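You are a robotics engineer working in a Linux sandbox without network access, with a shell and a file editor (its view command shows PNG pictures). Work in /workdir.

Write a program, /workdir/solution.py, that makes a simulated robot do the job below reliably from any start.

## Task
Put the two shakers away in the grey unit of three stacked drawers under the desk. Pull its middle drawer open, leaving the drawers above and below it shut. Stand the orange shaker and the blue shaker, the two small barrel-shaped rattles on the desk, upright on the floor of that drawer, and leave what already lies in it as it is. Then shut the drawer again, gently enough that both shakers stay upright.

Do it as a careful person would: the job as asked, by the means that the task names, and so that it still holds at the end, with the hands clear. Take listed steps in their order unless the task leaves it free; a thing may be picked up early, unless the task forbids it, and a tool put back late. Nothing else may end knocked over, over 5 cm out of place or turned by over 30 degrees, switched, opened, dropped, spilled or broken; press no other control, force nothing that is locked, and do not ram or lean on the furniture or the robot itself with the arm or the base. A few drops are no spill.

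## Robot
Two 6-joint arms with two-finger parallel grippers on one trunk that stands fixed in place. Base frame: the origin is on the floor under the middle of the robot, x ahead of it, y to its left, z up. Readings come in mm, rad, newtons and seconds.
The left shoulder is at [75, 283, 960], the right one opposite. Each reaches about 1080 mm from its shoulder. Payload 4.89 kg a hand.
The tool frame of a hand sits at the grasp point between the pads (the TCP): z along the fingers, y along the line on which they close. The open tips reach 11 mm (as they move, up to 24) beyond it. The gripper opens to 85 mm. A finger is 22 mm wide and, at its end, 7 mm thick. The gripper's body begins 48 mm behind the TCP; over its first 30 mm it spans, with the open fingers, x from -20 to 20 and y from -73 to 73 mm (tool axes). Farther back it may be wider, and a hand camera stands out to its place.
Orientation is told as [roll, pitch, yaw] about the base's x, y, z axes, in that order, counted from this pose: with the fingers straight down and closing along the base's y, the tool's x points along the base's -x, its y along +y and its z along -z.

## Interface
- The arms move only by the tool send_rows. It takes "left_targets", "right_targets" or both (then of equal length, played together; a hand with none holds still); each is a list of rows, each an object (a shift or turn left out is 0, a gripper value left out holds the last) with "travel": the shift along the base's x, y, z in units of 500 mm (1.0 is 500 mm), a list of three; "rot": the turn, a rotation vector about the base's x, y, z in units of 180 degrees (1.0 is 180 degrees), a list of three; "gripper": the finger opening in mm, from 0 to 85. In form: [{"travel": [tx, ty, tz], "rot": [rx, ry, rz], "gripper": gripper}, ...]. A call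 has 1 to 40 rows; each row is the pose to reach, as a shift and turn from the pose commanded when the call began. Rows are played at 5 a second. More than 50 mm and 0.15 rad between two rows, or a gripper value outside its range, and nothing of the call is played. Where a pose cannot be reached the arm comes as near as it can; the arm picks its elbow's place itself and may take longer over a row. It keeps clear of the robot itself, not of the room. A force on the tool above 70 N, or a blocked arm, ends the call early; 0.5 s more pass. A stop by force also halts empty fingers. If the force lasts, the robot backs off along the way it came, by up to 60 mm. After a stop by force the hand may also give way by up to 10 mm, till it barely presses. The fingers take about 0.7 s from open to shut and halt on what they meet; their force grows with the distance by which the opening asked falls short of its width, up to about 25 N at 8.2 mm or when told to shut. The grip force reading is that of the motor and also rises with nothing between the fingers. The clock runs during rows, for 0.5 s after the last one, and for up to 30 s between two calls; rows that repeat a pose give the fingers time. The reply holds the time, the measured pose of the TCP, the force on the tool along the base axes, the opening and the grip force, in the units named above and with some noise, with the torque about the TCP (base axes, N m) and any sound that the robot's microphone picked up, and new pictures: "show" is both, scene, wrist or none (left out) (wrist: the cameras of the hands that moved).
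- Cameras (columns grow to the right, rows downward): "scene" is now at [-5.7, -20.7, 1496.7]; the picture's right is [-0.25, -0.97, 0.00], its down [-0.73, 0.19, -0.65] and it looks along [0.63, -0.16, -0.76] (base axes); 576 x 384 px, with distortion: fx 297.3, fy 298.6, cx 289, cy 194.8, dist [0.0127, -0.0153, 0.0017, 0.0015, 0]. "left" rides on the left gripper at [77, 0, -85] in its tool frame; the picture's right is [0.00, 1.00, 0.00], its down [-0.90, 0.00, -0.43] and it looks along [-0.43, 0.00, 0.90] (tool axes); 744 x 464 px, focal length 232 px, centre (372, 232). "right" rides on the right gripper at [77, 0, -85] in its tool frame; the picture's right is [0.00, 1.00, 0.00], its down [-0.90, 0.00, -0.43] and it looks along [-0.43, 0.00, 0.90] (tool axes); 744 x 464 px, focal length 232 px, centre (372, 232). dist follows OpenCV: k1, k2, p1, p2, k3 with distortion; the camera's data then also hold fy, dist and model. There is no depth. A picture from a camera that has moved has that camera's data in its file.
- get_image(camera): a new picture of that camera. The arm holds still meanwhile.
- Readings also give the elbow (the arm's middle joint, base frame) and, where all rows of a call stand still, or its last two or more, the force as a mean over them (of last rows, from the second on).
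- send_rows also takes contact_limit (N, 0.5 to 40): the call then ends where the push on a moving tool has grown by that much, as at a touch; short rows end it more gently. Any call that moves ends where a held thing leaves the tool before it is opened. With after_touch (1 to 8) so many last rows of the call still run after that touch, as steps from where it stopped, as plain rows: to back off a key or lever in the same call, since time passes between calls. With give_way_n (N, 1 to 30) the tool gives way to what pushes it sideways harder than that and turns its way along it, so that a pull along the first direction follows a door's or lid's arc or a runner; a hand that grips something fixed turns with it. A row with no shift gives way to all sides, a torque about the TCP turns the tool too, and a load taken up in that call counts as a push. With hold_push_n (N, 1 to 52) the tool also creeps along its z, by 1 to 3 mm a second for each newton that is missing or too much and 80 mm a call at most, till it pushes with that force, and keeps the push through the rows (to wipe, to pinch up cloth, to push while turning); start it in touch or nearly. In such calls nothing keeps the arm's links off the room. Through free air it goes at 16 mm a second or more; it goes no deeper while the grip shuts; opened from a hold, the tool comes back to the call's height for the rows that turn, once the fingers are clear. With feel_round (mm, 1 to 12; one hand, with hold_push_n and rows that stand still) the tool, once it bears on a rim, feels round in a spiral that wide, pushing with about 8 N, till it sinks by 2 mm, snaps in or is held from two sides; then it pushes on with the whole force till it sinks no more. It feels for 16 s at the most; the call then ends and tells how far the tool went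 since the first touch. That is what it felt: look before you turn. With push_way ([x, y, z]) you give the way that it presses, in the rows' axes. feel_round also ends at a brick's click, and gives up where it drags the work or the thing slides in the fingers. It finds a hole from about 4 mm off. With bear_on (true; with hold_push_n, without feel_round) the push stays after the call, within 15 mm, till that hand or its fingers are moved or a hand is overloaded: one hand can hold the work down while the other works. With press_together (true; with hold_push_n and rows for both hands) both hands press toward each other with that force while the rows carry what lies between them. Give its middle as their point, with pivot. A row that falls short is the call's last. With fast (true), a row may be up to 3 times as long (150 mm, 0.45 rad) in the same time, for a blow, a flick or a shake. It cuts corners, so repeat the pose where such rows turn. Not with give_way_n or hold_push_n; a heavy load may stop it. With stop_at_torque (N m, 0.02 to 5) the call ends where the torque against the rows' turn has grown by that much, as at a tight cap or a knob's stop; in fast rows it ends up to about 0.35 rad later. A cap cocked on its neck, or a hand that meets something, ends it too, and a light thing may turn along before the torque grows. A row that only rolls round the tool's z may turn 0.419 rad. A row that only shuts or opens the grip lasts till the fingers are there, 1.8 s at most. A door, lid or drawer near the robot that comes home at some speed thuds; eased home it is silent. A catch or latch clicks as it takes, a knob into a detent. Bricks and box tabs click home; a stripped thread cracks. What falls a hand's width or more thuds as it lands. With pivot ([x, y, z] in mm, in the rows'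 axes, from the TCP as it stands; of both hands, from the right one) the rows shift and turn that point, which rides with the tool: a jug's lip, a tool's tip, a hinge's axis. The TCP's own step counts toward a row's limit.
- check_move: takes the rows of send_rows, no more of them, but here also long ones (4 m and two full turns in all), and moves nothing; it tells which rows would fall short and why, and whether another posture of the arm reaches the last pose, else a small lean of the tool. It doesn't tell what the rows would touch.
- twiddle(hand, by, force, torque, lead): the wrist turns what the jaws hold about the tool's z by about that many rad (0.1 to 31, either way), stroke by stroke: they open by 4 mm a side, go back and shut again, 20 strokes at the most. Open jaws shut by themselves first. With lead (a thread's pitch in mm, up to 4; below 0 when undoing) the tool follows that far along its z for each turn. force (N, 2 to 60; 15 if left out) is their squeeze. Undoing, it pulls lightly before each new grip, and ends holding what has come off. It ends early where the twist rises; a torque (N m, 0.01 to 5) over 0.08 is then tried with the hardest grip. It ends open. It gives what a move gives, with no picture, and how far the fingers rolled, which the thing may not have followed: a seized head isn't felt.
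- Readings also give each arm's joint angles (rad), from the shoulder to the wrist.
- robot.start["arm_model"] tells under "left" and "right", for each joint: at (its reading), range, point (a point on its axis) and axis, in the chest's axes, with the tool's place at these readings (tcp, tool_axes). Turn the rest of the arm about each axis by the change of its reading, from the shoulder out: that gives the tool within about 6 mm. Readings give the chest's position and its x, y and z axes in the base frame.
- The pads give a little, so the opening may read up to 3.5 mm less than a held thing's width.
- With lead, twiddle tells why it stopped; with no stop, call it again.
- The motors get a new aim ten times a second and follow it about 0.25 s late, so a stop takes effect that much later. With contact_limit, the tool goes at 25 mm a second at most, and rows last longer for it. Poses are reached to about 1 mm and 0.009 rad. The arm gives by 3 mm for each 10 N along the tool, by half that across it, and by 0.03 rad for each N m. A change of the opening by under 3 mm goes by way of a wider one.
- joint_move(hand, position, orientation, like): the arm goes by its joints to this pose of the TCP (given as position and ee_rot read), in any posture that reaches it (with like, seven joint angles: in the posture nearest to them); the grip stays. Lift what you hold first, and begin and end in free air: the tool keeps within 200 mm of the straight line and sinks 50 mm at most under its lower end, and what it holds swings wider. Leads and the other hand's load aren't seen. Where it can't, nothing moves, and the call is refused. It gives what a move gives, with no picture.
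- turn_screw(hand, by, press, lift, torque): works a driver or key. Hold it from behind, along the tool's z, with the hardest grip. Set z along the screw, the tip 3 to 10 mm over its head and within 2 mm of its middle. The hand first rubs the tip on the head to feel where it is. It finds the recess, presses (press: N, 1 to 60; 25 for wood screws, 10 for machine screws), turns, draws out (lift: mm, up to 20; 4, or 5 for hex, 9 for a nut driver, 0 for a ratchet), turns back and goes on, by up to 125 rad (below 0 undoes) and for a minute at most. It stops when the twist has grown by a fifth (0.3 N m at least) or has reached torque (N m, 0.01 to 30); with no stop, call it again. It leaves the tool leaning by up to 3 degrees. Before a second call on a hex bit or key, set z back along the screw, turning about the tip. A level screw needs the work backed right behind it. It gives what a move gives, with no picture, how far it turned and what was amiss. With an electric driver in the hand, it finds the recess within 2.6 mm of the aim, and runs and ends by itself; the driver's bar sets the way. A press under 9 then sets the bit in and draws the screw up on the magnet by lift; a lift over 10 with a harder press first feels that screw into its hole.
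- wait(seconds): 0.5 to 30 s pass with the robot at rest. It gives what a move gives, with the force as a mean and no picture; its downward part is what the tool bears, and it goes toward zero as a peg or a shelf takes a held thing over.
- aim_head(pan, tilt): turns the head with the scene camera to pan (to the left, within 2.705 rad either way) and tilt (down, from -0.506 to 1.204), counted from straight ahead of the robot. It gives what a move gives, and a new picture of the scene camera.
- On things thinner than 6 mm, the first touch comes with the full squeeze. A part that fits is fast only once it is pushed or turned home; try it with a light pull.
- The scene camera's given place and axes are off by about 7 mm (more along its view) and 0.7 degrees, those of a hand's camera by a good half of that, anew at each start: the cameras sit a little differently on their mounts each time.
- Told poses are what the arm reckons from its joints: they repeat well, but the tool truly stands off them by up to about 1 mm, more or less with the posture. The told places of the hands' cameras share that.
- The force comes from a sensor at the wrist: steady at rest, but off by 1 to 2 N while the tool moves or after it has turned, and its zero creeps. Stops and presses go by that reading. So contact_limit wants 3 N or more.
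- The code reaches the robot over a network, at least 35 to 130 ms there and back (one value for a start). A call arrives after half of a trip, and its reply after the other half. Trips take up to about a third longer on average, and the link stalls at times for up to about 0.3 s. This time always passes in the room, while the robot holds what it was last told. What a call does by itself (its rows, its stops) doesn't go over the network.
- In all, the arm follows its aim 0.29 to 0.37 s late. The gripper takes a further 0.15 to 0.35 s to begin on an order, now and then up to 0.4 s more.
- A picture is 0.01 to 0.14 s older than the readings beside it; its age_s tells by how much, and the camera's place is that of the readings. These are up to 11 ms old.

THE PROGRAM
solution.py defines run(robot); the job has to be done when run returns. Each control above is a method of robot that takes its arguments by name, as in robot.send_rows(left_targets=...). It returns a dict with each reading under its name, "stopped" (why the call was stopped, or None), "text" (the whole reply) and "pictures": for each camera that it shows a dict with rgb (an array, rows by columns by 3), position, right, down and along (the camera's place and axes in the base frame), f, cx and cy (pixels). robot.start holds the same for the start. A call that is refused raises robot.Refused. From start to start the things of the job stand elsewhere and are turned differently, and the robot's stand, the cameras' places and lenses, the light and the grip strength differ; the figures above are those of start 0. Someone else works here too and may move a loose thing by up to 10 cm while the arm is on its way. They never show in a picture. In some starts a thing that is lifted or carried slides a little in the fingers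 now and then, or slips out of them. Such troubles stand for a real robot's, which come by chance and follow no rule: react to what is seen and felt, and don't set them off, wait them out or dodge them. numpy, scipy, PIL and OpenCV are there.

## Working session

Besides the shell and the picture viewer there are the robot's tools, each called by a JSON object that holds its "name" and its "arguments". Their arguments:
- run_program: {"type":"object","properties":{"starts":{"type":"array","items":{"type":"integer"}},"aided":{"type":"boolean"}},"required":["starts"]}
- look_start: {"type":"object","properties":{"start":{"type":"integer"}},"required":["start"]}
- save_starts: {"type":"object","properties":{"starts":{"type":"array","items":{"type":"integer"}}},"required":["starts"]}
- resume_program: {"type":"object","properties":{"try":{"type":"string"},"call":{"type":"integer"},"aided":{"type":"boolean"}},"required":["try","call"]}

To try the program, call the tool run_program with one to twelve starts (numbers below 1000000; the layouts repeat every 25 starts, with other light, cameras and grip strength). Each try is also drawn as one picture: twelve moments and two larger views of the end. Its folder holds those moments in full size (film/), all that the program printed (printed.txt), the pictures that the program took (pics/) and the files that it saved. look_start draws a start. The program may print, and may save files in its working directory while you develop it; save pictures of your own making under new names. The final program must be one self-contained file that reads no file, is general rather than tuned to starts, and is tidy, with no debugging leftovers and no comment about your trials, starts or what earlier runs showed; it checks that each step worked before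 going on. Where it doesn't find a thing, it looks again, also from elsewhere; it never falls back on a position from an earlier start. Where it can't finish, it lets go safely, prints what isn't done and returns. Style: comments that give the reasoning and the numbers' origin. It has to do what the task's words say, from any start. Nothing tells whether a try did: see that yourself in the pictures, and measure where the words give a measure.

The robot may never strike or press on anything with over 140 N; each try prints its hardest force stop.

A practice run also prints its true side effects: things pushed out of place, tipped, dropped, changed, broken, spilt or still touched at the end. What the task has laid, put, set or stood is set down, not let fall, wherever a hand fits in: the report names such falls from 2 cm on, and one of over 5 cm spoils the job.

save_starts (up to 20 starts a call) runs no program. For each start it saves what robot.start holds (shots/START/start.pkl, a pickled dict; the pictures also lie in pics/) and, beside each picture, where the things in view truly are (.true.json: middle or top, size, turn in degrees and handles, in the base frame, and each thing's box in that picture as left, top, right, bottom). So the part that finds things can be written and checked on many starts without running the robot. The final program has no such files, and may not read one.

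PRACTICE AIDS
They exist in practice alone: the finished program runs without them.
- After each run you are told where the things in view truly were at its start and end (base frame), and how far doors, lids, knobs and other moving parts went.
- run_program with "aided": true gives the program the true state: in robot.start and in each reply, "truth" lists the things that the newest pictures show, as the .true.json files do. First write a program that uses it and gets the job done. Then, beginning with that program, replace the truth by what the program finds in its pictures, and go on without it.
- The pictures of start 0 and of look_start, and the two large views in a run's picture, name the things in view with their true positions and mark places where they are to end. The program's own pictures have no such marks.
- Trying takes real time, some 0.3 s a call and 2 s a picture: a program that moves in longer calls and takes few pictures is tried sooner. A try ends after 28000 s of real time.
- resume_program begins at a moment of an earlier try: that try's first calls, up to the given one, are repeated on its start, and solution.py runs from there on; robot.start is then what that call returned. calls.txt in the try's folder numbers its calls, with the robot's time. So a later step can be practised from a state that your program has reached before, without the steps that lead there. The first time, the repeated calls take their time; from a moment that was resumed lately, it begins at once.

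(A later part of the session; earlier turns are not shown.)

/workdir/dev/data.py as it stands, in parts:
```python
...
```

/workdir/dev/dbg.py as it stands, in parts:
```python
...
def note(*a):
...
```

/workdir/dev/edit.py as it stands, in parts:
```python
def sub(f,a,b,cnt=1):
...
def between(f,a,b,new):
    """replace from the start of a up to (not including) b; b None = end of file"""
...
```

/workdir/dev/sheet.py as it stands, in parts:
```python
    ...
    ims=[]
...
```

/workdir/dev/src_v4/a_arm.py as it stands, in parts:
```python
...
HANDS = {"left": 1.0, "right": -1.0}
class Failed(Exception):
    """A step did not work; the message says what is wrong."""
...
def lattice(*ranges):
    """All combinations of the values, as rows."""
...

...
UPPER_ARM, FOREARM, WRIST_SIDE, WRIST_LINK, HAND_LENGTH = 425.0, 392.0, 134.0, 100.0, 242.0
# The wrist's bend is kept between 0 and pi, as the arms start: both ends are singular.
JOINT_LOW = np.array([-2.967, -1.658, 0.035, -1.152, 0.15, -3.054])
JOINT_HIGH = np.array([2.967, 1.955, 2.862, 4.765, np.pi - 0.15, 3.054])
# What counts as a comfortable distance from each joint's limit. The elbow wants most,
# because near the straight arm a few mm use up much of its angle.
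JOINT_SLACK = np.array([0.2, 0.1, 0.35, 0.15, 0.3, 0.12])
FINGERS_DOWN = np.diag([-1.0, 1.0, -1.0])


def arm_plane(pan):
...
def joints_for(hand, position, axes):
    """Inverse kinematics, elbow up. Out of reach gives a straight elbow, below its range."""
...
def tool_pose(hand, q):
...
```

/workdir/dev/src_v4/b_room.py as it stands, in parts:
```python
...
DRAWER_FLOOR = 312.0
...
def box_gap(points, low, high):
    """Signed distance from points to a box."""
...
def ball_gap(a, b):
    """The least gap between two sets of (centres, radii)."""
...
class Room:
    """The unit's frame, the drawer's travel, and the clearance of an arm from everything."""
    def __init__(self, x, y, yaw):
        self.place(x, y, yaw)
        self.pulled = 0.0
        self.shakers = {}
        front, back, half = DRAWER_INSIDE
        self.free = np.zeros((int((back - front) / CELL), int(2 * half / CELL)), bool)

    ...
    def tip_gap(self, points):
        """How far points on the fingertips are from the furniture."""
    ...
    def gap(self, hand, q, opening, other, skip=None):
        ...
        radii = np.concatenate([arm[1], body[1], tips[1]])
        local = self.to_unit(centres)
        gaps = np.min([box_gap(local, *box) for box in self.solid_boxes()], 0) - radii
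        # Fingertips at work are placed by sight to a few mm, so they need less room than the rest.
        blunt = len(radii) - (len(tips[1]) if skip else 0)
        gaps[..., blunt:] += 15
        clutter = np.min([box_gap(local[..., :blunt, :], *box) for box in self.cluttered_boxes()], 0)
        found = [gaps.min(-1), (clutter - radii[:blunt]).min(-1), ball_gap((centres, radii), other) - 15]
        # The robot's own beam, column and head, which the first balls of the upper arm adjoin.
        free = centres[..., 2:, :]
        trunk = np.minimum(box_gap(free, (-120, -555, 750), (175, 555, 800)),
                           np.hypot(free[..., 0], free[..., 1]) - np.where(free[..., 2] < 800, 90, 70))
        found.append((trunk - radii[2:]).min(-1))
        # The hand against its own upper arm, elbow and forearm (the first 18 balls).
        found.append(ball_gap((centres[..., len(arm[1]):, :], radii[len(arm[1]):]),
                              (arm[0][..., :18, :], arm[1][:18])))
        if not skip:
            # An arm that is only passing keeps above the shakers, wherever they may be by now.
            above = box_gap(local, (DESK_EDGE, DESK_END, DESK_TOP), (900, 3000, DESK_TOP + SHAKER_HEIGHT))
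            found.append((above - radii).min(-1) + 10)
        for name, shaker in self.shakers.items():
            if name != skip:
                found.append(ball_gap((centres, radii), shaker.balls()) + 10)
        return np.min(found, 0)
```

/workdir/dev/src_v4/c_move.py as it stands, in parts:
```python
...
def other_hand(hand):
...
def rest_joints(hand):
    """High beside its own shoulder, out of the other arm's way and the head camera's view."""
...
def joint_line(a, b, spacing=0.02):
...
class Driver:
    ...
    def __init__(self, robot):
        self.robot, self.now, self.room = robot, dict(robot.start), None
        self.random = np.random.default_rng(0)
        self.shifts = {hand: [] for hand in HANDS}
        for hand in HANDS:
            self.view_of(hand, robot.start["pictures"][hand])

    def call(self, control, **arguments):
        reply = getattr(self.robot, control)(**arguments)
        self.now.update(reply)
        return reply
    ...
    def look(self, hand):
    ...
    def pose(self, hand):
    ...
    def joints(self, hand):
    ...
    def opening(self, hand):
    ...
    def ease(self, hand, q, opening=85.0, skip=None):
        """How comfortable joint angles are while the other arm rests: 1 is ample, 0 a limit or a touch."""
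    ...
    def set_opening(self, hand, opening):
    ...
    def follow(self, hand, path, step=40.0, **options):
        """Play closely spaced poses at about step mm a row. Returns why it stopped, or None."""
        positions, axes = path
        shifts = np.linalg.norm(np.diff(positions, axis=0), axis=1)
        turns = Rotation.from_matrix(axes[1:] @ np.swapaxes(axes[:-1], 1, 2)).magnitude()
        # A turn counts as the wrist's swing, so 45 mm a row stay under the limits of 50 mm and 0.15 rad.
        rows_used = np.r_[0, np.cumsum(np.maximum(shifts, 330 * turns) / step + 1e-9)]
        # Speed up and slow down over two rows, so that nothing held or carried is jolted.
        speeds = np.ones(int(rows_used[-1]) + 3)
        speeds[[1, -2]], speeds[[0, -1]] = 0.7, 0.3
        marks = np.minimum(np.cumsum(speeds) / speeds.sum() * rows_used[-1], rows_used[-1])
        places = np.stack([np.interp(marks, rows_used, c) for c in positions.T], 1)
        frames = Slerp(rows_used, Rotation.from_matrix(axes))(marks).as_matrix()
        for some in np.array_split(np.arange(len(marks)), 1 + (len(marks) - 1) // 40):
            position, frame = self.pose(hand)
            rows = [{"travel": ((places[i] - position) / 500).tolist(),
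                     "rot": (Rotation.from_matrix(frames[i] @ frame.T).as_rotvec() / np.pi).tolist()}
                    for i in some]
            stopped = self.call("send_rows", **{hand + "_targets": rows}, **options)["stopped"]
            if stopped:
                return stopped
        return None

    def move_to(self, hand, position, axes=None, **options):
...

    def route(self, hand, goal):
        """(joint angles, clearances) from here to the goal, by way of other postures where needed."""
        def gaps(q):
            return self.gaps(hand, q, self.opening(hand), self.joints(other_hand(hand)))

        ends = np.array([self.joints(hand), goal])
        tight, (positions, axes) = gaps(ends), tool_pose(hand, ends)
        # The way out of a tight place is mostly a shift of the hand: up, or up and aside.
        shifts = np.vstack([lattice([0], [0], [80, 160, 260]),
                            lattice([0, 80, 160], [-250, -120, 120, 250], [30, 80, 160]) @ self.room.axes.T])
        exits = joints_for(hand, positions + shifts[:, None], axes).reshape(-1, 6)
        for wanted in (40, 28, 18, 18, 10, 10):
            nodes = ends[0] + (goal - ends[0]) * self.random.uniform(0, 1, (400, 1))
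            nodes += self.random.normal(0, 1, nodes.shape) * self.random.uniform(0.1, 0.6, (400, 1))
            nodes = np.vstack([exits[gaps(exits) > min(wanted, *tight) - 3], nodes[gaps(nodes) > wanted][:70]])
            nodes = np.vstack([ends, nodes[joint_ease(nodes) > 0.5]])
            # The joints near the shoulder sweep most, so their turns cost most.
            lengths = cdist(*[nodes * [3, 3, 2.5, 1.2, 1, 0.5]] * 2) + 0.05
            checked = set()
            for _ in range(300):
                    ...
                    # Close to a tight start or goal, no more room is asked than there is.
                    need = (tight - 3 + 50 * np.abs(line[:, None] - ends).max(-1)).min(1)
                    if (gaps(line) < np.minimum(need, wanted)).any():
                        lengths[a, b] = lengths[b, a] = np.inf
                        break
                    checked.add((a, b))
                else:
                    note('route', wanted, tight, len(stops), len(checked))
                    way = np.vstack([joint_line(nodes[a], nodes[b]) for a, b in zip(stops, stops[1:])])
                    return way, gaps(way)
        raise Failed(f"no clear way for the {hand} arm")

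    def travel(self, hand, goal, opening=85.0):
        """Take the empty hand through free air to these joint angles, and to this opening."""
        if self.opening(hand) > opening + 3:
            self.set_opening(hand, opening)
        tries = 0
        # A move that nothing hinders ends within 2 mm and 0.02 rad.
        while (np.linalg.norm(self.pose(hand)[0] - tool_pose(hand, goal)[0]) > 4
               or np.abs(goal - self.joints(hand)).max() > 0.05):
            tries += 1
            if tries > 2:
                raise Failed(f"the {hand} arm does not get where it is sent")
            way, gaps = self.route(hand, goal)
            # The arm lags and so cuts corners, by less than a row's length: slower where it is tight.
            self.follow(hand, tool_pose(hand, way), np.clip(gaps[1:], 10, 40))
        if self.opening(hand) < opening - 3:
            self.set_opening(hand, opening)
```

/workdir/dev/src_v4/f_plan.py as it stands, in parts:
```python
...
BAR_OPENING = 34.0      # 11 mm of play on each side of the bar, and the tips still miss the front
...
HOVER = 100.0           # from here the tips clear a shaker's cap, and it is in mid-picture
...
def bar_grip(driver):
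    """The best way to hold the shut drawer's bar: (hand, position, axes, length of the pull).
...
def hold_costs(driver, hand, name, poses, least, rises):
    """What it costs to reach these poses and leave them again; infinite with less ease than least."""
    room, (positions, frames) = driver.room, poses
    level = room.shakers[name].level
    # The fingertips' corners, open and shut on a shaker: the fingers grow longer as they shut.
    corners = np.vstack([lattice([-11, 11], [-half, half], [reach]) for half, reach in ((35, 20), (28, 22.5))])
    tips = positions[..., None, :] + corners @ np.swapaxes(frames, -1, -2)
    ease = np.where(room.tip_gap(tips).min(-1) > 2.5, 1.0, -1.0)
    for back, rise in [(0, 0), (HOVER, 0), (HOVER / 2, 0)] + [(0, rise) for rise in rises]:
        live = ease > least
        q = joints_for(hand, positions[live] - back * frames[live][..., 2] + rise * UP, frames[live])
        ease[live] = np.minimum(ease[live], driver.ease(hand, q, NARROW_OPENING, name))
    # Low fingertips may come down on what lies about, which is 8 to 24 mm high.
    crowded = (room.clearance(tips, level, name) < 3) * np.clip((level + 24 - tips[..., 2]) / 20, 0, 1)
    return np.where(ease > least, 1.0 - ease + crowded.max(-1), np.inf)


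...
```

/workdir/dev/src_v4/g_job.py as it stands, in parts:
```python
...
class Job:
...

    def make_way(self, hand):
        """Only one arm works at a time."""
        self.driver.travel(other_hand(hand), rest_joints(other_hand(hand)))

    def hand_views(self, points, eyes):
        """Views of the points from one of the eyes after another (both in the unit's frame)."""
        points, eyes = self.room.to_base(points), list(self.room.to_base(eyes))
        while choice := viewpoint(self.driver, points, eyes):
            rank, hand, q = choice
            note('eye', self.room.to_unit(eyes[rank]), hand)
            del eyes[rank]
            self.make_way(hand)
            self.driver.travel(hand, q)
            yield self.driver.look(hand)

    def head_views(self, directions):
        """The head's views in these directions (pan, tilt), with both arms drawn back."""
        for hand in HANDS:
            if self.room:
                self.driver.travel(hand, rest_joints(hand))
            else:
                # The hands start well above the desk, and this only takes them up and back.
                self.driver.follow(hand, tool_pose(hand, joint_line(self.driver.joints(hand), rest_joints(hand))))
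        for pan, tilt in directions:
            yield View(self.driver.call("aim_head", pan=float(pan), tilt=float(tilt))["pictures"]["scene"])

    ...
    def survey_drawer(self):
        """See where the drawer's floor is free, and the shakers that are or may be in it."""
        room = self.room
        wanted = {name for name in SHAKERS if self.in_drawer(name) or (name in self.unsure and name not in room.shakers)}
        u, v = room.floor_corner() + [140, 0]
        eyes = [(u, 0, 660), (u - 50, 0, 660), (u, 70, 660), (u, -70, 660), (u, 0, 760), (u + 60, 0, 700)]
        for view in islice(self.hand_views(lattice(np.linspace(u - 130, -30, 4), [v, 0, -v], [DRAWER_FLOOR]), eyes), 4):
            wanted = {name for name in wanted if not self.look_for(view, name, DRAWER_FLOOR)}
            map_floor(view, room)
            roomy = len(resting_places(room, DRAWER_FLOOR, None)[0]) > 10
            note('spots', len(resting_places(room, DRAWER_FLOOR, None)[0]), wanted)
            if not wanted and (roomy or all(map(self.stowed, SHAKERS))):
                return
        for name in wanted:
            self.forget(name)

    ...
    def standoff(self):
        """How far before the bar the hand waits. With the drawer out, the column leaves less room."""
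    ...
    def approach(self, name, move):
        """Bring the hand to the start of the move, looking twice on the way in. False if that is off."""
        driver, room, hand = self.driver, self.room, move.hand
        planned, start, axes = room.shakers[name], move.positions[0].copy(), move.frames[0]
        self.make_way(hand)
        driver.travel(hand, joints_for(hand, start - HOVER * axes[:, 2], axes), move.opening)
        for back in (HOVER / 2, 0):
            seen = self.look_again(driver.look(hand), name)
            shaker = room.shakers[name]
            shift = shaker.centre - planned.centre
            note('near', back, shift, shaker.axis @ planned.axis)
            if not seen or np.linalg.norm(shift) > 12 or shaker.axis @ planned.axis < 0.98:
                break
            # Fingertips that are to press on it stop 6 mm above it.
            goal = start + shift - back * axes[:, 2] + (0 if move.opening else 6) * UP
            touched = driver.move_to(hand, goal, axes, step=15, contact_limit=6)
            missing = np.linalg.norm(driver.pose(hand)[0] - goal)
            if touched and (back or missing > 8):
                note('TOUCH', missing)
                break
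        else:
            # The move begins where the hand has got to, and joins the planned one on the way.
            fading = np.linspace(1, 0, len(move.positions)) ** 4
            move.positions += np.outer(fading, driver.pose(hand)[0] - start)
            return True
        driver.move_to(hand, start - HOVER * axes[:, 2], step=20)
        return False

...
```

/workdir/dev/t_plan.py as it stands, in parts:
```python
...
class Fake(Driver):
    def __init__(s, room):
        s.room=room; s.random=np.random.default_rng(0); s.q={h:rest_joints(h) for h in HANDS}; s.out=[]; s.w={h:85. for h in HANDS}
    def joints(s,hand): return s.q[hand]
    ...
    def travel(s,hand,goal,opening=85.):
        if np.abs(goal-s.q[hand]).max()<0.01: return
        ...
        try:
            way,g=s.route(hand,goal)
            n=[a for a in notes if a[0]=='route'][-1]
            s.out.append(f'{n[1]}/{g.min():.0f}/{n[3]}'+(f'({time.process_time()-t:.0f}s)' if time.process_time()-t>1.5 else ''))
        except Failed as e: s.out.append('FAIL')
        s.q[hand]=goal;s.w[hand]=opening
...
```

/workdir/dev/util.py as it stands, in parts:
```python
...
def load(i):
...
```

View /workdir/view/a.png

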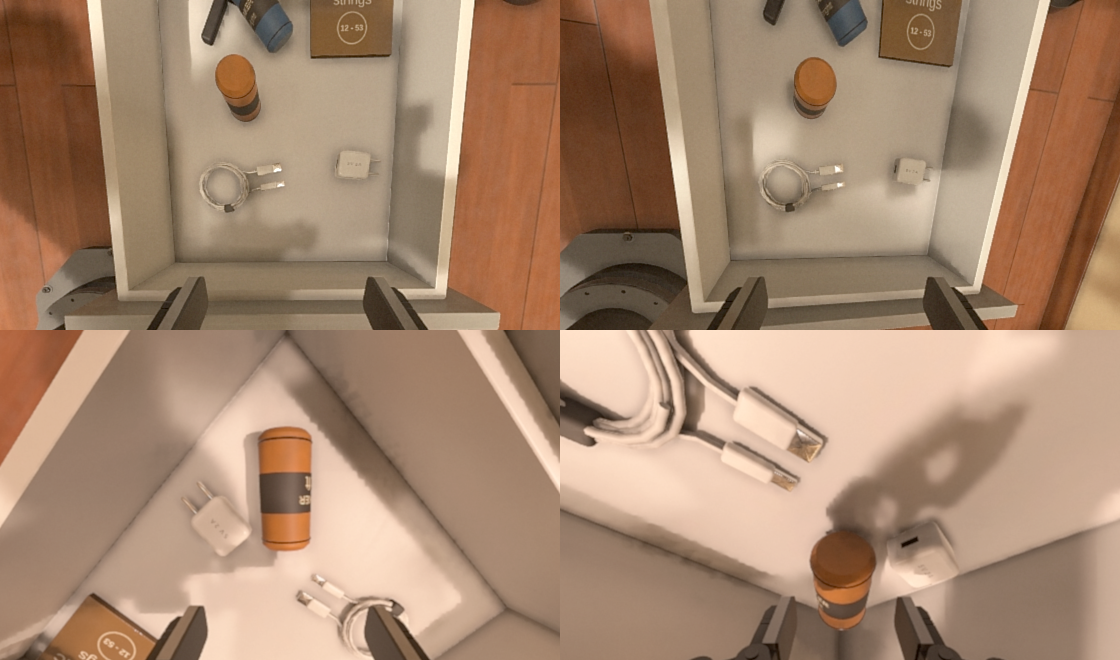

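```bash
cd /workdir/dev; cat lib.py; cat edit.py; (python3 t_plan.py 0 13 > /tmp/before_a.txt & python3 t_plan.py 13 25 > /tmp/before_b.txt; wait); cat /tmp/before_a.txt /tmp/before_b.txt
```

```text
import os,sys,time
from util import *
from runlog import *
from sheet import sheet
_src=''.join(open(f'/workdir/dev/src/{f}').read() for f in sorted(os.listdir('/workdir/dev/src')) if f.endswith('.py'))
def note(*a):
    if a!=(None,): print('   #',*a)
exec(compile(_src,'SRC','exec'))
np.set_printoptions(precision=2,suppress=True,linewidth=200)
def pose_of(st,h):
    return np.array(st[h+'_position'],float),Rotation.from_euler('xyz',st[h+'_ee_rot']).as_matrix()@FINGERS_DOWN
def sub(f,a,b,cnt=1):
    p='/workdir/dev/src/'+f; s=open(p).read()
    assert s.count(a)>=1,(f,a)
    if cnt==1: assert s.count(a)==1,(f,a,s.count(a))
    open(p,'w').write(s.replace(a,b))
def between(f,a,b,new):
    """replace from the start of a up to (not including) b; b None = end of file"""
    p='/workdir/dev/src/'+f; s=open(p).read()
    assert s.count(a)==1,(f,a,s.count(a))
    i=s.index(a); j=len(s) if b is None else s.index(b,i+1)
    open(p,'w').write(s[:i]+new+s[j:])
0 45 r 385.0 0.81 r0:1.04 l-40:1.15 | 40/95/2 40/43/3 40/53/3 40/29/3 40/22/4 40/41/3 40/52/2 40/36/2 40/41/3 40/95/2 40/33/2 40/31/3 40/44/3 40/22/3 40/29/3 9s
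1 45 r 385.0 0.76 r-24:1.15 l0:1.06 | 40/95/2 40/63/3 40/52/3 40/28/3 40/21/4 40/54/3 40/46/2 40/58/2 40/49/4 40/95/2 40/52/2 40/35/2 40/43/3 40/21/3 40/28/3 16s
2 45 r 385.0 0.81 r-12:1.31 r-24:1.31 | 40/95/2 40/53/3 40/53/3 40/29/3 40/22/4 40/41/3 40/52/2 40/57/2 40/41/3 40/46/2 40/52/2 40/22/4 40/29/3 10s
3 45 r 385.0 0.76 r-12:1.31 l40:0.96 | 40/95/2 40/83/2 40/28/2 40/21/4 40/45/3 40/52/2 40/57/2 40/41/4 40/95/2 40/33/2 40/31/2 40/47/3 40/21/3 40/26/3 15s
4 0 l 330.0 0.49 l0:0.83 r-12:0.87 | 40/95/2 40/27/3 40/27/4 40/29/4 18/19/3(2s) 40/42/3 40/52/2 40/55/2 40/42/3 40/95/2 40/52/2 40/50/2 40/47/3 18/19/4(10s) 40/29/4 24s
5 0 l 385.0 0.81 r-24:1.61 r-12:1.02 | 40/95/2 40/49/3 40/50/3 40/29/4 18/19/4(3s) 40/53/3 40/95/2 40/46/2 40/58/2 40/56/3 40/52/2 40/74/2 40/44/3 18/19/4(9s) 40/28/5(3s) 22s
6 45 r 385.0 0.81 r-24:1.21 l-32:1.21 | 40/95/2 40/72/3 40/52/3 40/29/3 40/22/4 40/55/3 40/46/2 40/58/2 40/44/4 40/95/2 40/40/2 40/30/3 40/42/4 40/22/3 40/28/3 18s
7 0 l 330.0 0.49 l0:0.83 r-12:0.87 | 40/95/2 40/27/3 40/27/4 40/29/4 18/19/3(2s) 40/42/3 40/52/2 40/55/2 40/42/3 40/95/2 40/52/2 40/50/2 40/47/3 18/19/4(11s) 40/29/4 25s
8 45 r 385.0 0.81 r-32:1.40 r-12:0.83 | 40/95/2 40/42/3 40/53/3 40/29/3 40/22/4 40/41/3 40/40/2 40/52/2 40/41/3 40/52/2 40/49/2 40/22/4 40/29/3 11s
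9 45 l 360.0 0.8 r-24:1.14 l-40:1.20 | 40/95/2 40/102/2 40/95/2 40/40/4(3s) 40/22/3 40/53/3 40/95/2 40/46/2 40/53/2 40/44/4 40/54/3 40/33/3 40/46/2 40/22/3 40/29/4 19s
10 45 r 385.0 0.81 l0:1.06 r-24:1.41 | 40/95/2 40/73/3 40/53/3 40/29/3 40/22/4 40/41/3 40/95/2 40/52/2 40/32/2 40/57/2 40/95/2 40/46/2 40/58/2 40/22/4(2s) 40/28/3 10s
11 45 l 385.0 0.68 l-32:1.04 r-12:0.83 | 40/95/2 40/121/2 40/95/2 40/28/4(3s) 40/19/3 40/55/2 40/40/2 40/32/3 40/55/2 40/95/2 40/52/2 40/49/2 40/58/2 40/19/3 40/28/4 16s
12 45 r 385.0 0.76 r-12:1.31 r-12:0.83 | 40/95/2 40/41/4 40/52/3 40/28/3 40/21/4 40/54/3 40/52/2 40/57/2 40/49/4 40/52/2 40/49/2 40/21/4 40/28/3 13s
13 45 r 385.0 0.81 r-24:1.46 r-12:1.14 | 40/95/2 40/45/3 40/52/3 40/29/3 40/22/4 40/55/3 40/46/2 40/58/2 40/44/4 40/52/2 40/66/2 40/22/4 40/28/3 10s
14 0 l 330.0 0.49 l0:0.79 r-12:0.87 | 40/95/2 40/27/3 40/27/4 40/29/4 18/19/3(2s) 40/42/3 40/52/2 40/55/2 40/42/3 40/95/2 40/52/2 40/50/2 40/47/3 18/19/4(10s) 40/29/4 25s
15 45 r 385.0 0.81 r0:1.04 r-24:1.33 | 40/95/2 40/72/3 40/52/3 40/29/3 40/22/4 40/55/3 40/52/2 40/35/2 40/44/4 40/46/2 40/47/2 40/22/4 40/29/3 10s
16 45 r 385.0 0.81 r-12:1.31 r-32:0.98 | 40/95/2 40/52/3 40/53/3 40/29/3 40/22/4 40/41/3 40/52/2 40/57/2 40/41/3 40/40/2 40/38/2 40/22/4 40/29/3 8s
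17 45 r 385.0 0.81 r-32:1.31 l0:1.01 | 40/95/2 40/44/3 40/52/3 40/29/3 40/22/4 40/55/3 40/40/2 40/52/2 40/44/4 40/95/2 40/52/2 40/33/2 40/42/4 40/22/3 40/29/3 15s
18 45 l 330.0 0.74 l12:0.92 r-24:1.25 | 40/95/2 40/44/3 40/50/2 40/22/3 40/51/2 40/52/2 40/23/2 40/50/2 40/95/2 40/46/2 40/48/2 40/52/2 40/22/3 40/24/4 13s
19 45 l 360.0 0.79 r-12:0.95 l-40:0.49 | 40/95/2 40/126/2 40/95/2 40/40/4(3s) 40/22/3 40/53/3 40/95/2 40/52/2 40/52/2 40/42/3 40/95/2 40/33/2 40/43/2 40/22/3 40/29/4 13s
20 45 l 330.0 0.74 l12:0.84 l-32:0.56 | 40/95/2 40/108/2 40/95/2 40/50/4(3s) 40/22/3 40/51/2 40/52/2 40/21/2 40/51/2 40/40/2 40/23/3 40/22/3 40/25/4 14s
21 45 r 385.0 0.81 l0:0.93 l-32:1.07 | 40/95/2 40/72/3 40/52/3 40/29/3 40/22/4 40/55/3 40/95/2 40/52/2 40/33/2 40/56/2 40/40/2 40/27/3 40/42/4 40/22/3 40/29/3 14s
22 45 r 385.0 0.76 r-24:1.31 r-24:1.15 | 40/95/2 40/51/3 40/52/3 40/28/3 40/21/4 40/54/3 40/46/2 40/58/2 40/49/4 40/46/2 40/47/2 40/21/4 40/28/3 12s
23 45 r 385.0 0.76 l0:1.06 r-40:1.08 | 40/95/2 40/71/3 40/52/3 40/28/3 40/21/4 40/54/3 40/95/2 40/52/2 40/35/2 40/55/2 40/95/2 40/33/2 40/44/2 40/21/4 40/28/3 15s
24 45 l 360.0 0.79 l0:0.81 r-12:0.95 | 40/95/2 40/66/3 40/40/2 40/22/3 40/54/3 40/52/2 40/21/2 40/50/3 40/95/2 40/52/2 40/52/2 40/80/2 40/22/3 40/29/4 13s
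```

```bash
cd /workdir/dev; python3 - <<'E'
from edit import *
sub('a_arm.py','''# The wrist's bend is kept between 0 and pi, as the arms start: both ends are singular.
''','''# The wrist's bend keeps its sign, since 0 is singular; past 2.55 the hand meets the wrist.
''')
sub('a_arm.py','4.765, np.pi - 0.15, 3.054]','4.765, 2.55, 3.054]')
between('b_room.py',"        # The robot's own beam, column and head","        if not skip:\n",'''        # The robot's own beam, and its column and head, which the upper arm's first balls adjoin.
        # By check_move, it keeps wrist and hand some 20 mm from the beam and from their own arm.
        beam = box_gap(centres, (-120, -555, 750), (175, 555, 800)) - 18 * (np.arange(len(radii)) >= LIMB_BALLS)
        column = np.hypot(centres[..., 0], centres[..., 1]) - np.where(centres[..., 2] < 800, 90, 70)
        found.append((np.minimum(beam, column) - radii)[..., 2:].min(-1))
        found.append(ball_gap((centres[..., len(arm[1]):, :], radii[len(arm[1]):]),
                              (arm[0][..., :LIMB_BALLS, :], arm[1][:LIMB_BALLS])) - 20)
''')
sub('a_arm.py','FINGERS_DOWN = np.diag([-1.0, 1.0, -1.0])\n','FINGERS_DOWN = np.diag([-1.0, 1.0, -1.0])\nLIMB_BALLS = 18         # the first of the arm\'s balls, which reach to just short of the wrist\n')
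between('c_move.py','    def route(self','        ends = np.array([self','''    def route(self, hand, goal, barred):
        """(joint angles, clearances) from here to the goal, by way of other postures where needed.

        It keeps away from the barred postures as from an obstacle, with 100 mm for a radian."""
        def gaps(q):
            return np.min([self.gaps(hand, q, self.opening(hand), self.joints(other_hand(hand)))]
                          + [100 * np.linalg.norm(q - posture, axis=1) for posture in barred], 0)

''')
sub('c_move.py','''        exits = joints_for(hand, positions + shifts[:, None], axes).reshape(-1, 6)
''','''        # And a way that was found before often serves again, if only backwards.
        exits = np.vstack([*joints_for(hand, positions + shifts[:, None], axes), *self.visited[hand]])
''')
sub('c_move.py','''                    way = np.vstack([joint_line(nodes[a], nodes[b]) for a, b in zip(stops, stops[1:])])
''','''                    self.visited[hand] = np.unique(np.vstack([*self.visited[hand], *nodes[stops]]).round(2), axis=0)
                    way = np.vstack([joint_line(nodes[a], nodes[b]) for a, b in zip(stops, stops[1:])])
''')
sub('c_move.py','''        self.shifts = {hand: [] for hand in HANDS}
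''','''        self.shifts = {hand: [] for hand in HANDS}      # estimates of each camera's mounting error
        self.visited = {hand: [] for hand in HANDS}     # postures on the routes so far
''')
between('c_move.py','        tries = 0\n','        if self.opening(hand) < opening - 3','''        barred = []
        # The arm reaches a pose to about 1 mm and 0.009 rad, so more than this means it was hindered.
        while (np.linalg.norm(self.pose(hand)[0] - tool_pose(hand, goal)[0]) > 4
               or np.abs(goal - self.joints(hand)).max() > 0.05):
            if len(barred) > 3:
                raise Failed(f"the {hand} arm does not get where it is sent")
            way, gaps = self.route(hand, goal, barred)
            # The arm lags and so cuts corners, by less than a row's length: slower where it is tight.
            self.follow(hand, tool_pose(hand, way), np.clip(gaps[1:], 10, 40))
            reached = np.argmin(np.abs(way - self.joints(hand)).max(1))
            barred.append(way[min(reached + 3, len(way) - 1)])
''')
E
sed -i 's/s.route(hand,goal)/s.route(hand,goal,[])/; s/s.out=\[\]; s.w=/s.out=[]; s.visited={h:[] for h in HANDS}; s.w=/' t_plan.py
(python3 t_plan.py 0 13 > /tmp/after_a.txt & python3 t_plan.py 13 25 > /tmp/after_b.txt; wait); cat /tmp/after_a.txt /tmp/after_b.txt
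```

```text
0 45 r 385.0 0.81 r0:1.04 l-40:0.94 | 40/95/2 40/125/2 40/29/2 40/22/4 40/41/3 40/52/2 40/36/2 40/41/3 40/95/2 40/33/2 40/31/3 40/43/3 40/22/3 40/29/3 9s
1 45 r 385.0 0.76 r-24:1.15 l0:1.06 | 40/95/2 40/72/2 40/28/2 40/21/4 40/45/3 40/46/2 40/58/2 40/41/4 40/95/2 40/52/2 40/35/2 40/47/3 40/21/3 40/28/4 14s
2 45 r 385.0 0.81 r-12:1.31 r-24:1.31 | 40/95/2 40/125/2 40/29/2 40/22/4 40/41/3 40/52/2 40/57/2 40/41/3 40/46/2 40/52/2 40/22/4(2s) 40/29/3 10s
3 45 r 385.0 0.76 r-12:1.31 l40:0.94 | 40/95/2 40/83/2 40/28/2 40/21/4 40/45/3 40/52/2 40/57/2 40/41/4 40/95/2 40/33/2 40/31/2 40/47/3 40/21/3 40/26/3 13s
4 0 l 330.0 0.49 l0:0.83 r-12:0.87 | 40/95/2 40/24/3 40/24/4 40/29/4 18/20/4(2s) 40/42/3 40/52/2 40/55/2 40/42/3 40/95/2 40/52/2 40/50/2 40/47/3 18/19/5(12s) 40/29/4(2s) 26s
5 0 l 385.0 0.81 r-24:1.61 r-12:1.02 | 40/95/2 40/49/4 40/29/2 18/21/5(5s) 40/53/3 40/95/2 40/46/2 40/58/2 40/42/3 40/52/2 40/74/2 40/42/3 18/18/4(14s) 40/28/4(2s) 27s
6 45 r 385.0 0.81 r-24:1.21 l-32:1.21 | 40/95/2 40/96/2 40/29/2 40/22/4 40/47/3 40/46/2 40/58/2 40/43/4 40/95/2 40/40/2 40/30/3 40/47/3 40/22/3 40/28/3 16s
7 0 l 330.0 0.49 l0:0.83 r-12:0.87 | 40/95/2 40/24/4 40/24/4 40/29/4 18/20/4(3s) 40/42/3 40/52/2 40/55/2 40/42/3 40/95/2 40/52/2 40/50/2 40/47/3 18/19/5(12s) 40/29/4(2s) 27s
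8 45 r 385.0 0.81 r-32:1.40 r-12:0.83 | 40/95/2 40/114/2 40/29/2 40/22/4 40/41/3 40/40/2 40/52/2 40/41/3 40/52/2 40/49/2 40/22/4(2s) 40/29/3 11s
9 45 l 385.0 0.67 l0:1.06 l-32:1.09 | 40/95/2 40/102/2 40/95/2 40/29/4(2s) 40/21/3 40/47/3 40/52/2 40/41/2 40/45/3 40/40/2 40/35/3 40/21/3 40/29/4(2s) 13s
10 45 r 385.0 0.81 l0:1.06 r-24:1.41 | 40/95/2 40/115/2 40/29/2 40/22/4 40/41/3 40/95/2 40/52/2 40/32/2 40/55/3 40/95/2 40/46/2 40/58/2 40/22/5(2s) 40/28/3 9s
11 45 l 385.0 0.68 l-32:1.04 r-12:0.83 | 40/95/2 40/121/2 40/95/2 40/28/4(3s) 40/19/3 40/51/3 40/40/2 40/32/3 40/51/3 40/95/2 40/52/2 40/49/2 40/58/2 40/19/3 40/28/4 18s
12 45 r 385.0 0.76 r-12:1.31 r-12:0.83 | 40/95/2 40/72/2 40/28/2 40/21/4 40/45/3 40/52/2 40/57/2 40/41/4 40/52/2 40/49/2 40/21/4(2s) 40/28/3 15s
13 45 r 385.0 0.81 r-24:1.46 r-12:1.14 | 40/95/2 40/70/2 40/29/2 40/22/4 40/47/3 40/46/2 40/58/2 40/43/4 40/52/2 40/66/2 40/22/4 40/28/3 11s
14 0 l 330.0 0.49 l0:0.79 r-12:0.87 | 40/95/2 40/24/4 40/24/4 40/29/4 18/20/4(3s) 40/42/3 40/52/2 40/55/2 40/42/3 40/95/2 40/52/2 40/50/2 40/47/3 18/19/5(11s) 40/29/4(2s) 28s
15 45 r 385.0 0.81 r0:1.04 r-24:1.33 | 40/95/2 40/106/2 40/29/2 40/22/4 40/47/3 40/52/2 40/35/2 40/43/4 40/46/2 40/47/2 40/22/4(2s) 40/29/3 10s
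16 45 r 385.0 0.81 r-12:1.31 r-32:0.98 | 40/95/2 40/131/2 40/29/2 40/22/4 40/41/3 40/52/2 40/57/2 40/41/3 40/40/2 40/38/2 40/22/4(2s) 40/29/3 8s
17 45 r 385.0 0.81 r-32:1.31 l0:1.01 | 40/95/2 40/84/2 40/29/2 40/22/4 40/47/3 40/40/2 40/52/2 40/43/4 40/95/2 40/52/2 40/33/2 40/47/3 40/22/3 40/29/4 14s
18 45 l 360.0 0.69 l0:0.90 r-24:1.25 | 40/95/2 40/109/2 40/95/2 40/29/4(2s) 40/22/3 40/41/3 40/52/2 40/23/2 40/42/3 40/95/2 40/46/2 40/42/2 40/41/4 40/22/4 40/29/4 15s
19 45 l 385.0 0.68 r-12:1.31 l-40:0.49 | 40/95/2 40/126/2 40/95/2 40/29/4(2s) 40/18/3 40/47/3 40/95/2 40/52/2 40/57/2 40/40/3 40/95/2 40/33/2 40/27/3 40/18/3 40/29/4(2s) 12s
20 45 l 360.0 0.69 l0:0.90 l-32:1.19 | 40/95/2 40/108/2 40/95/2 40/29/4(2s) 40/22/3 40/41/3 40/52/2 40/23/2 40/45/3 40/40/2 40/30/3 40/22/3 40/29/4(2s) 17s
21 45 r 385.0 0.81 l0:0.93 l-32:1.07 | 40/95/2 40/68/2 40/29/2 40/22/4 40/47/3 40/95/2 40/52/2 40/33/2 40/49/3 40/40/2 40/27/3 40/47/3 40/22/3 40/29/4 12s
22 45 r 385.0 0.76 r-24:1.31 r-24:1.15 | 40/95/2 40/113/2 40/28/2 40/21/4 40/45/3 40/46/2 40/58/2 40/41/4 40/46/2 40/47/2 40/21/4(2s) 40/28/3 11s
23 45 r 385.0 0.76 l0:1.06 r-40:1.08 | 40/95/2 40/97/2 40/28/2 40/21/4 40/45/3 40/95/2 40/52/2 40/35/2 40/43/3 40/95/2 40/33/2 40/44/2 40/21/5 40/28/4 14s
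24 45 l 385.0 0.68 l0:1.06 r-12:1.31 | 40/95/2 40/136/2 40/95/2 40/29/4(2s) 40/18/3 40/47/3 40/52/2 40/41/2 40/44/3 40/95/2 40/52/2 40/57/2 40/58/2 40/18/3 40/29/4(2s) 13s
```

```bash
cd /workdir/dev; python3 - <<'E'
from edit import *
sub('a_arm.py','-1.152, 0.15, -3.054]','-1.152, 0.3, -3.054]')
sub('a_arm.py','0.35, 0.15, 0.3, 0.12]','0.35, 0.15, 0.15, 0.12]')
E
cat > t_grip.py <<'E'
from t_plan import *
for i in (9,11,18,19,20,24,4,5,0,1):
    st=load(i);room=Room(*st['o'][:2],np.arctan2(st['R'][1,0],st['R'][0,0]));d=Fake(room)
    hand,shut,axes,pull=bar_grip(d);a=[a for a in notes if a[0]=='bar grip'][-1]
    q=joints_for(hand,np.array([shut,shut-pull*room.inward,shut-pull*room.inward-45*axes[:,2]]),axes)
    print(i,st['o'][:2],*a[1:],'\n',q[0],q[2],d.gaps(hand,q,34,rest_joints(other_hand(hand)),'bar'))
E
python3 t_grip.py; mv src src_new; cp -r src_v4 src; echo OLD; python3 t_grip.py; rm -r src; mv src_new src
```

```text
9 [766. 116.] 0.8033836053018888 left [ -4.17  -0.   372.32] [ 0.69 -0.   -0.72] 360.0 
 [ 0.44  1.83  0.76  2.91  2.28 -0.46] [0.98 1.69 0.81 2.31 2.32 0.27] [23.36 23.21 25.06]
11 [802.  81.] 0.6839584101388394 left [ -3.8   31.04 372.53] [ 0.63 -0.17 -0.75] 385.0 
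 [ 0.41  1.83  0.8   3.11  2.12 -0.58] [1.   1.67 0.92 2.64 2.29 0.13] [19.88 21.04 19.22]
18 [731. 151.] 0.7017418871289397 left [ -4.17  -0.   372.32] [ 0.69 -0.   -0.72] 360.0 
 [ 0.42  1.77  0.98  3.08  2.28 -0.49] [1.   1.61 1.04 2.45 2.32 0.29] [24.25 32.5  20.67]
19 [767. 116.] 0.7871867164444422 left [ -4.17  -0.   372.32] [ 0.69 -0.   -0.72] 360.0 
 [ 0.44  1.83  0.75  2.9   2.28 -0.46] [0.98 1.69 0.81 2.31 2.32 0.27] [23.45 22.8  25.34]
20 [731. 152.] 0.7134424022899577 left [ -4.17  -0.   372.32] [ 0.69 -0.   -0.72] 360.0 
 [ 0.42  1.77  0.98  3.09  2.28 -0.49] [1.   1.61 1.04 2.45 2.32 0.29] [24.25 32.7  20.96]
24 [767. 116.] 0.7871867164444422 left [ -4.17  -0.   372.32] [ 0.69 -0.   -0.72] 360.0 
 [ 0.44  1.83  0.75  2.9   2.28 -0.46] [0.98 1.69 0.81 2.31 2.32 0.27] [23.45 22.8  25.34]
4 [674.  40.] 0.486848915911346 left [ -3.86  30.   372.6 ] [ 0.64  0.   -0.77] 330.0 
 [ 0.42  1.75  1.24  3.64  1.84 -1.24] [ 0.93  1.71  1.88  4.07  2.11 -0.78] [20.3  24.47 26.04]
5 [724.  90.] 0.8118489160152239 left [ -3.86   0.   372.6 ] [ 0.64  0.   -0.77] 385.0 
 [ 0.36  1.77  1.14  3.57  1.8  -1.29] [ 0.9   1.74  1.91  4.14  2.1  -0.8 ] [20.3  22.58 31.59]
0 [767.  45.] 0.811848915866606 right [ -3.86  -0.   372.6 ] [ 0.64 -0.   -0.77] 385.0 
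 [ 0.34  1.86  0.78  3.28  1.29 -1.92] [-0.26  1.78  1.99  4.17  0.98 -2.49] [20.3  77.77 86.81]
1 [696. 116.] 0.7601458633125288 right [ -3.8   -1.04 372.53] [ 0.63  0.17 -0.75] 385.0 
 [0.42 1.84 0.84 3.29 1.17 1.27] [-0.14  1.82  2.03  4.16  0.91  0.68] [19.88 69.08 77.81]
OLD
9 [766. 116.] 0.8033836053018888 left [ -4.17  -0.   372.32] [ 0.69 -0.   -0.72] 360.0 
 [ 0.44  1.83  0.76  2.91  2.28 -0.46] [0.98 1.69 0.81 2.31 2.32 0.27] [23.36 23.21 25.06]
11 [802.  81.] 0.6839584101388394 left [ -3.8   31.04 372.53] [ 0.63 -0.17 -0.75] 385.0 
 [ 0.41  1.83  0.8   3.11  2.12 -0.58] [1.   1.67 0.92 2.64 2.29 0.13] [19.88 21.04 19.22]
18 [731. 151.] 0.7405181368991515 left [ -4.46   0.   372.01] [ 0.74 -0.   -0.67] 330.0 
 [ 0.44  1.81  0.93  3.11  2.34 -0.5 ] [0.97 1.64 1.03 2.46 2.39 0.28] [25.39 39.25 26.8 ]
19 [767. 116.] 0.7871867164444422 left [ -4.17  -0.   372.32] [ 0.69 -0.   -0.72] 360.0 
 [ 0.44  1.83  0.75  2.9   2.28 -0.46] [0.98 1.69 0.81 2.31 2.32 0.27] [23.45 22.8  25.34]
20 [731. 152.] 0.7405181369060415 left [ -4.46   0.   372.01] [ 0.74 -0.   -0.67] 330.0 
 [ 0.43  1.81  0.94  3.11  2.34 -0.5 ] [0.97 1.63 1.03 2.46 2.39 0.28] [25.39 39.47 27.  ]
24 [767. 116.] 0.7871867164444422 left [ -4.17  -0.   372.32] [ 0.69 -0.   -0.72] 360.0 
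 [ 0.44  1.83  0.75  2.9   2.28 -0.46] [0.98 1.69 0.81 2.31 2.32 0.27] [23.45 22.8  25.34]
4 [674.  40.] 0.486848915911346 left [ -3.86  30.   372.6 ] [ 0.64  0.   -0.77] 330.0 
 [ 0.42  1.75  1.24  3.64  1.84 -1.24] [ 0.93  1.71  1.88  4.07  2.11 -0.78] [20.3  24.47 26.04]
5 [724.  90.] 0.8118489160152239 left [ -3.86   0.   372.6 ] [ 0.64  0.   -0.77] 385.0 
 [ 0.36  1.77  1.14  3.57  1.8  -1.29] [ 0.9   1.74  1.91  4.14  2.1  -0.8 ] [20.3  22.58 31.59]
0 [767.  45.] 0.811848915866606 right [ -3.86  -0.   372.6 ] [ 0.64 -0.   -0.77] 385.0 
 [ 0.34  1.86  0.78  3.28  1.29 -1.92] [-0.26  1.78  1.99  4.17  0.98 -2.49] [20.3  77.77 86.81]
1 [696. 116.] 0.7601458633125288 right [ -3.8   -1.04 372.53] [ 0.63  0.17 -0.75] 385.0 
 [0.42 1.84 0.84 3.29 1.17 1.27] [-0.14  1.82  2.03  4.16  0.91  0.68] [19.88 69.08 77.81]
```

```bash
cd /workdir/dev; python3 - <<'E'
from edit import *
# travel tells whether it got there
sub('c_move.py','''from here to the goal, by way of other postures where needed.
''','''from here to the goal, by way of other postures, or None.
''')
sub('c_move.py','''        raise Failed(f"no clear way for the {hand} arm")
''','''        return None
''')
between('c_move.py','    def travel(self',None,'''    def travel(self, hand, goal, opening=85.0):
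        """Take the empty hand through free air to these joint angles and this opening, if it can be."""
        if self.opening(hand) > opening + 3:
            self.set_opening(hand, opening)
        barred = []
        # The arm reaches a pose to about 1 mm and 0.009 rad, so much more means it was hindered.
        while (np.linalg.norm(self.pose(hand)[0] - tool_pose(hand, goal)[0]) > 4
               or np.abs(goal - self.joints(hand)).max() > 0.05):
            route = self.route(hand, goal, barred) if len(barred) < 4 else None
            if route is None:
                return False
            way, gaps = route
            # The arm lags and so cuts corners, by less than a row's length: slower where it is tight.
            self.follow(hand, tool_pose(hand, way), np.clip(gaps[1:], 10, 40))
            reached = np.argmin(np.abs(way - self.joints(hand)).max(1))
            barred.append(way[min(reached + 3, len(way) - 1)])
        if self.opening(hand) < opening - 3:
            self.set_opening(hand, opening)
        return True

    def rest(self, hand):
        return self.travel(hand, rest_joints(hand))

    def reach(self, hand, goal, opening=85.0):
        """Travel, after the other arm has gone to rest: only one arm works at a time."""
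        return self.rest(other_hand(hand)) and self.travel(hand, goal, opening)

''')
between('g_job.py','    def make_way(self','    def hand_views','')
sub('g_job.py','''            self.make_way(hand)
            self.driver.travel(hand, q)
            yield self.driver.look(hand)
''','''            if self.driver.reach(hand, q):
                yield self.driver.look(hand)
''')
sub('g_job.py','''            if self.room:
                self.driver.travel(hand, rest_joints(hand))
''','''            if self.room:
                self.driver.rest(hand)
''')
sub('g_job.py','''        self.make_way(hand)
        self.driver.travel(hand, joints_for(hand, position - self.standoff() * axes[:, 2], axes), BAR_OPENING)
''','''        q = joints_for(hand, position - self.standoff() * axes[:, 2], axes)
        # Routes are drawn at random, so another search may find what one has missed.
        if not any(self.driver.reach(hand, q, BAR_OPENING) for _ in range(3)):
            raise Failed(f"the {hand} hand does not get to the bar")
''')
sub('g_job.py','''        self.make_way(hand)
        driver.travel(hand, joints_for(hand, start - HOVER * axes[:, 2], axes), move.opening)
''','''        if not driver.reach(hand, joints_for(hand, start - HOVER * axes[:, 2], axes), move.opening):
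            return False
''')
sub('g_job.py','''                note('TOUCH', missing)
''','''                note('TOUCH', missing)
                room.blocked.append(start)
''')
sub('g_job.py','''        for hand in HANDS:
            self.driver.travel(hand, rest_joints(hand))


''','''        for hand in HANDS:
            if not self.driver.rest(hand):
                raise Failed(f"the {hand} arm does not get back to its rest")


''')
sub('b_room.py','''        self.shakers = {}
''','''        self.shakers = {}
        self.blocked = []       # places that the fingers did not reach, because they met something
''')
sub('f_plan.py','''    ease = np.where(room.tip_gap(tips).min(-1) > 2.5, 1.0, -1.0)
''','''    ease = np.where(room.tip_gap(tips).min(-1) > 2.5, 1.0, -1.0)
    for place in room.blocked:
        ease[np.linalg.norm(positions - place, axis=-1) < 13] = -1.0
''')
sub('g_job.py','''        for view in islice(self.hand_views(lattice(np.linspace(u - 130, -30, 4), [v, 0, -v], [DRAWER_FLOOR]), eyes), 4):
''','''        # First the part that is open to the hand, then the part under the desk, where one may roll.
        parts = [lattice(np.linspace(*span, 4), [v, 0, -v], [DRAWER_FLOOR]) for span in ((u - 130, -30), (-80, 130))]
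        for view in chain(*(islice(self.hand_views(part, eyes), 3) for part in parts)):
''')
E
python3 - <<'E'
s=open('/workdir/dev/t_plan.py').read()
s=s.replace("except Failed as e:","except TypeError as e:")
open('/workdir/dev/t_plan.py','w').write(s)
E
grep -n "make_way" src/*.py; sh build.sh x_move.py x_drop.py dbg.py; python3 t_route.py 4 4
```

```text
1726 ../solution.py
4 330.0 18/18/5(3s) 18/18/4(6s)
4 330.0 18/20/5(3s) 40/48/3 18/20/5(12s)
4 330.0 18/20/5(3s) 18/22/5(7s)
4 330.0 18/19/5(3s) 40/41/3 18/18/5(13s)
```

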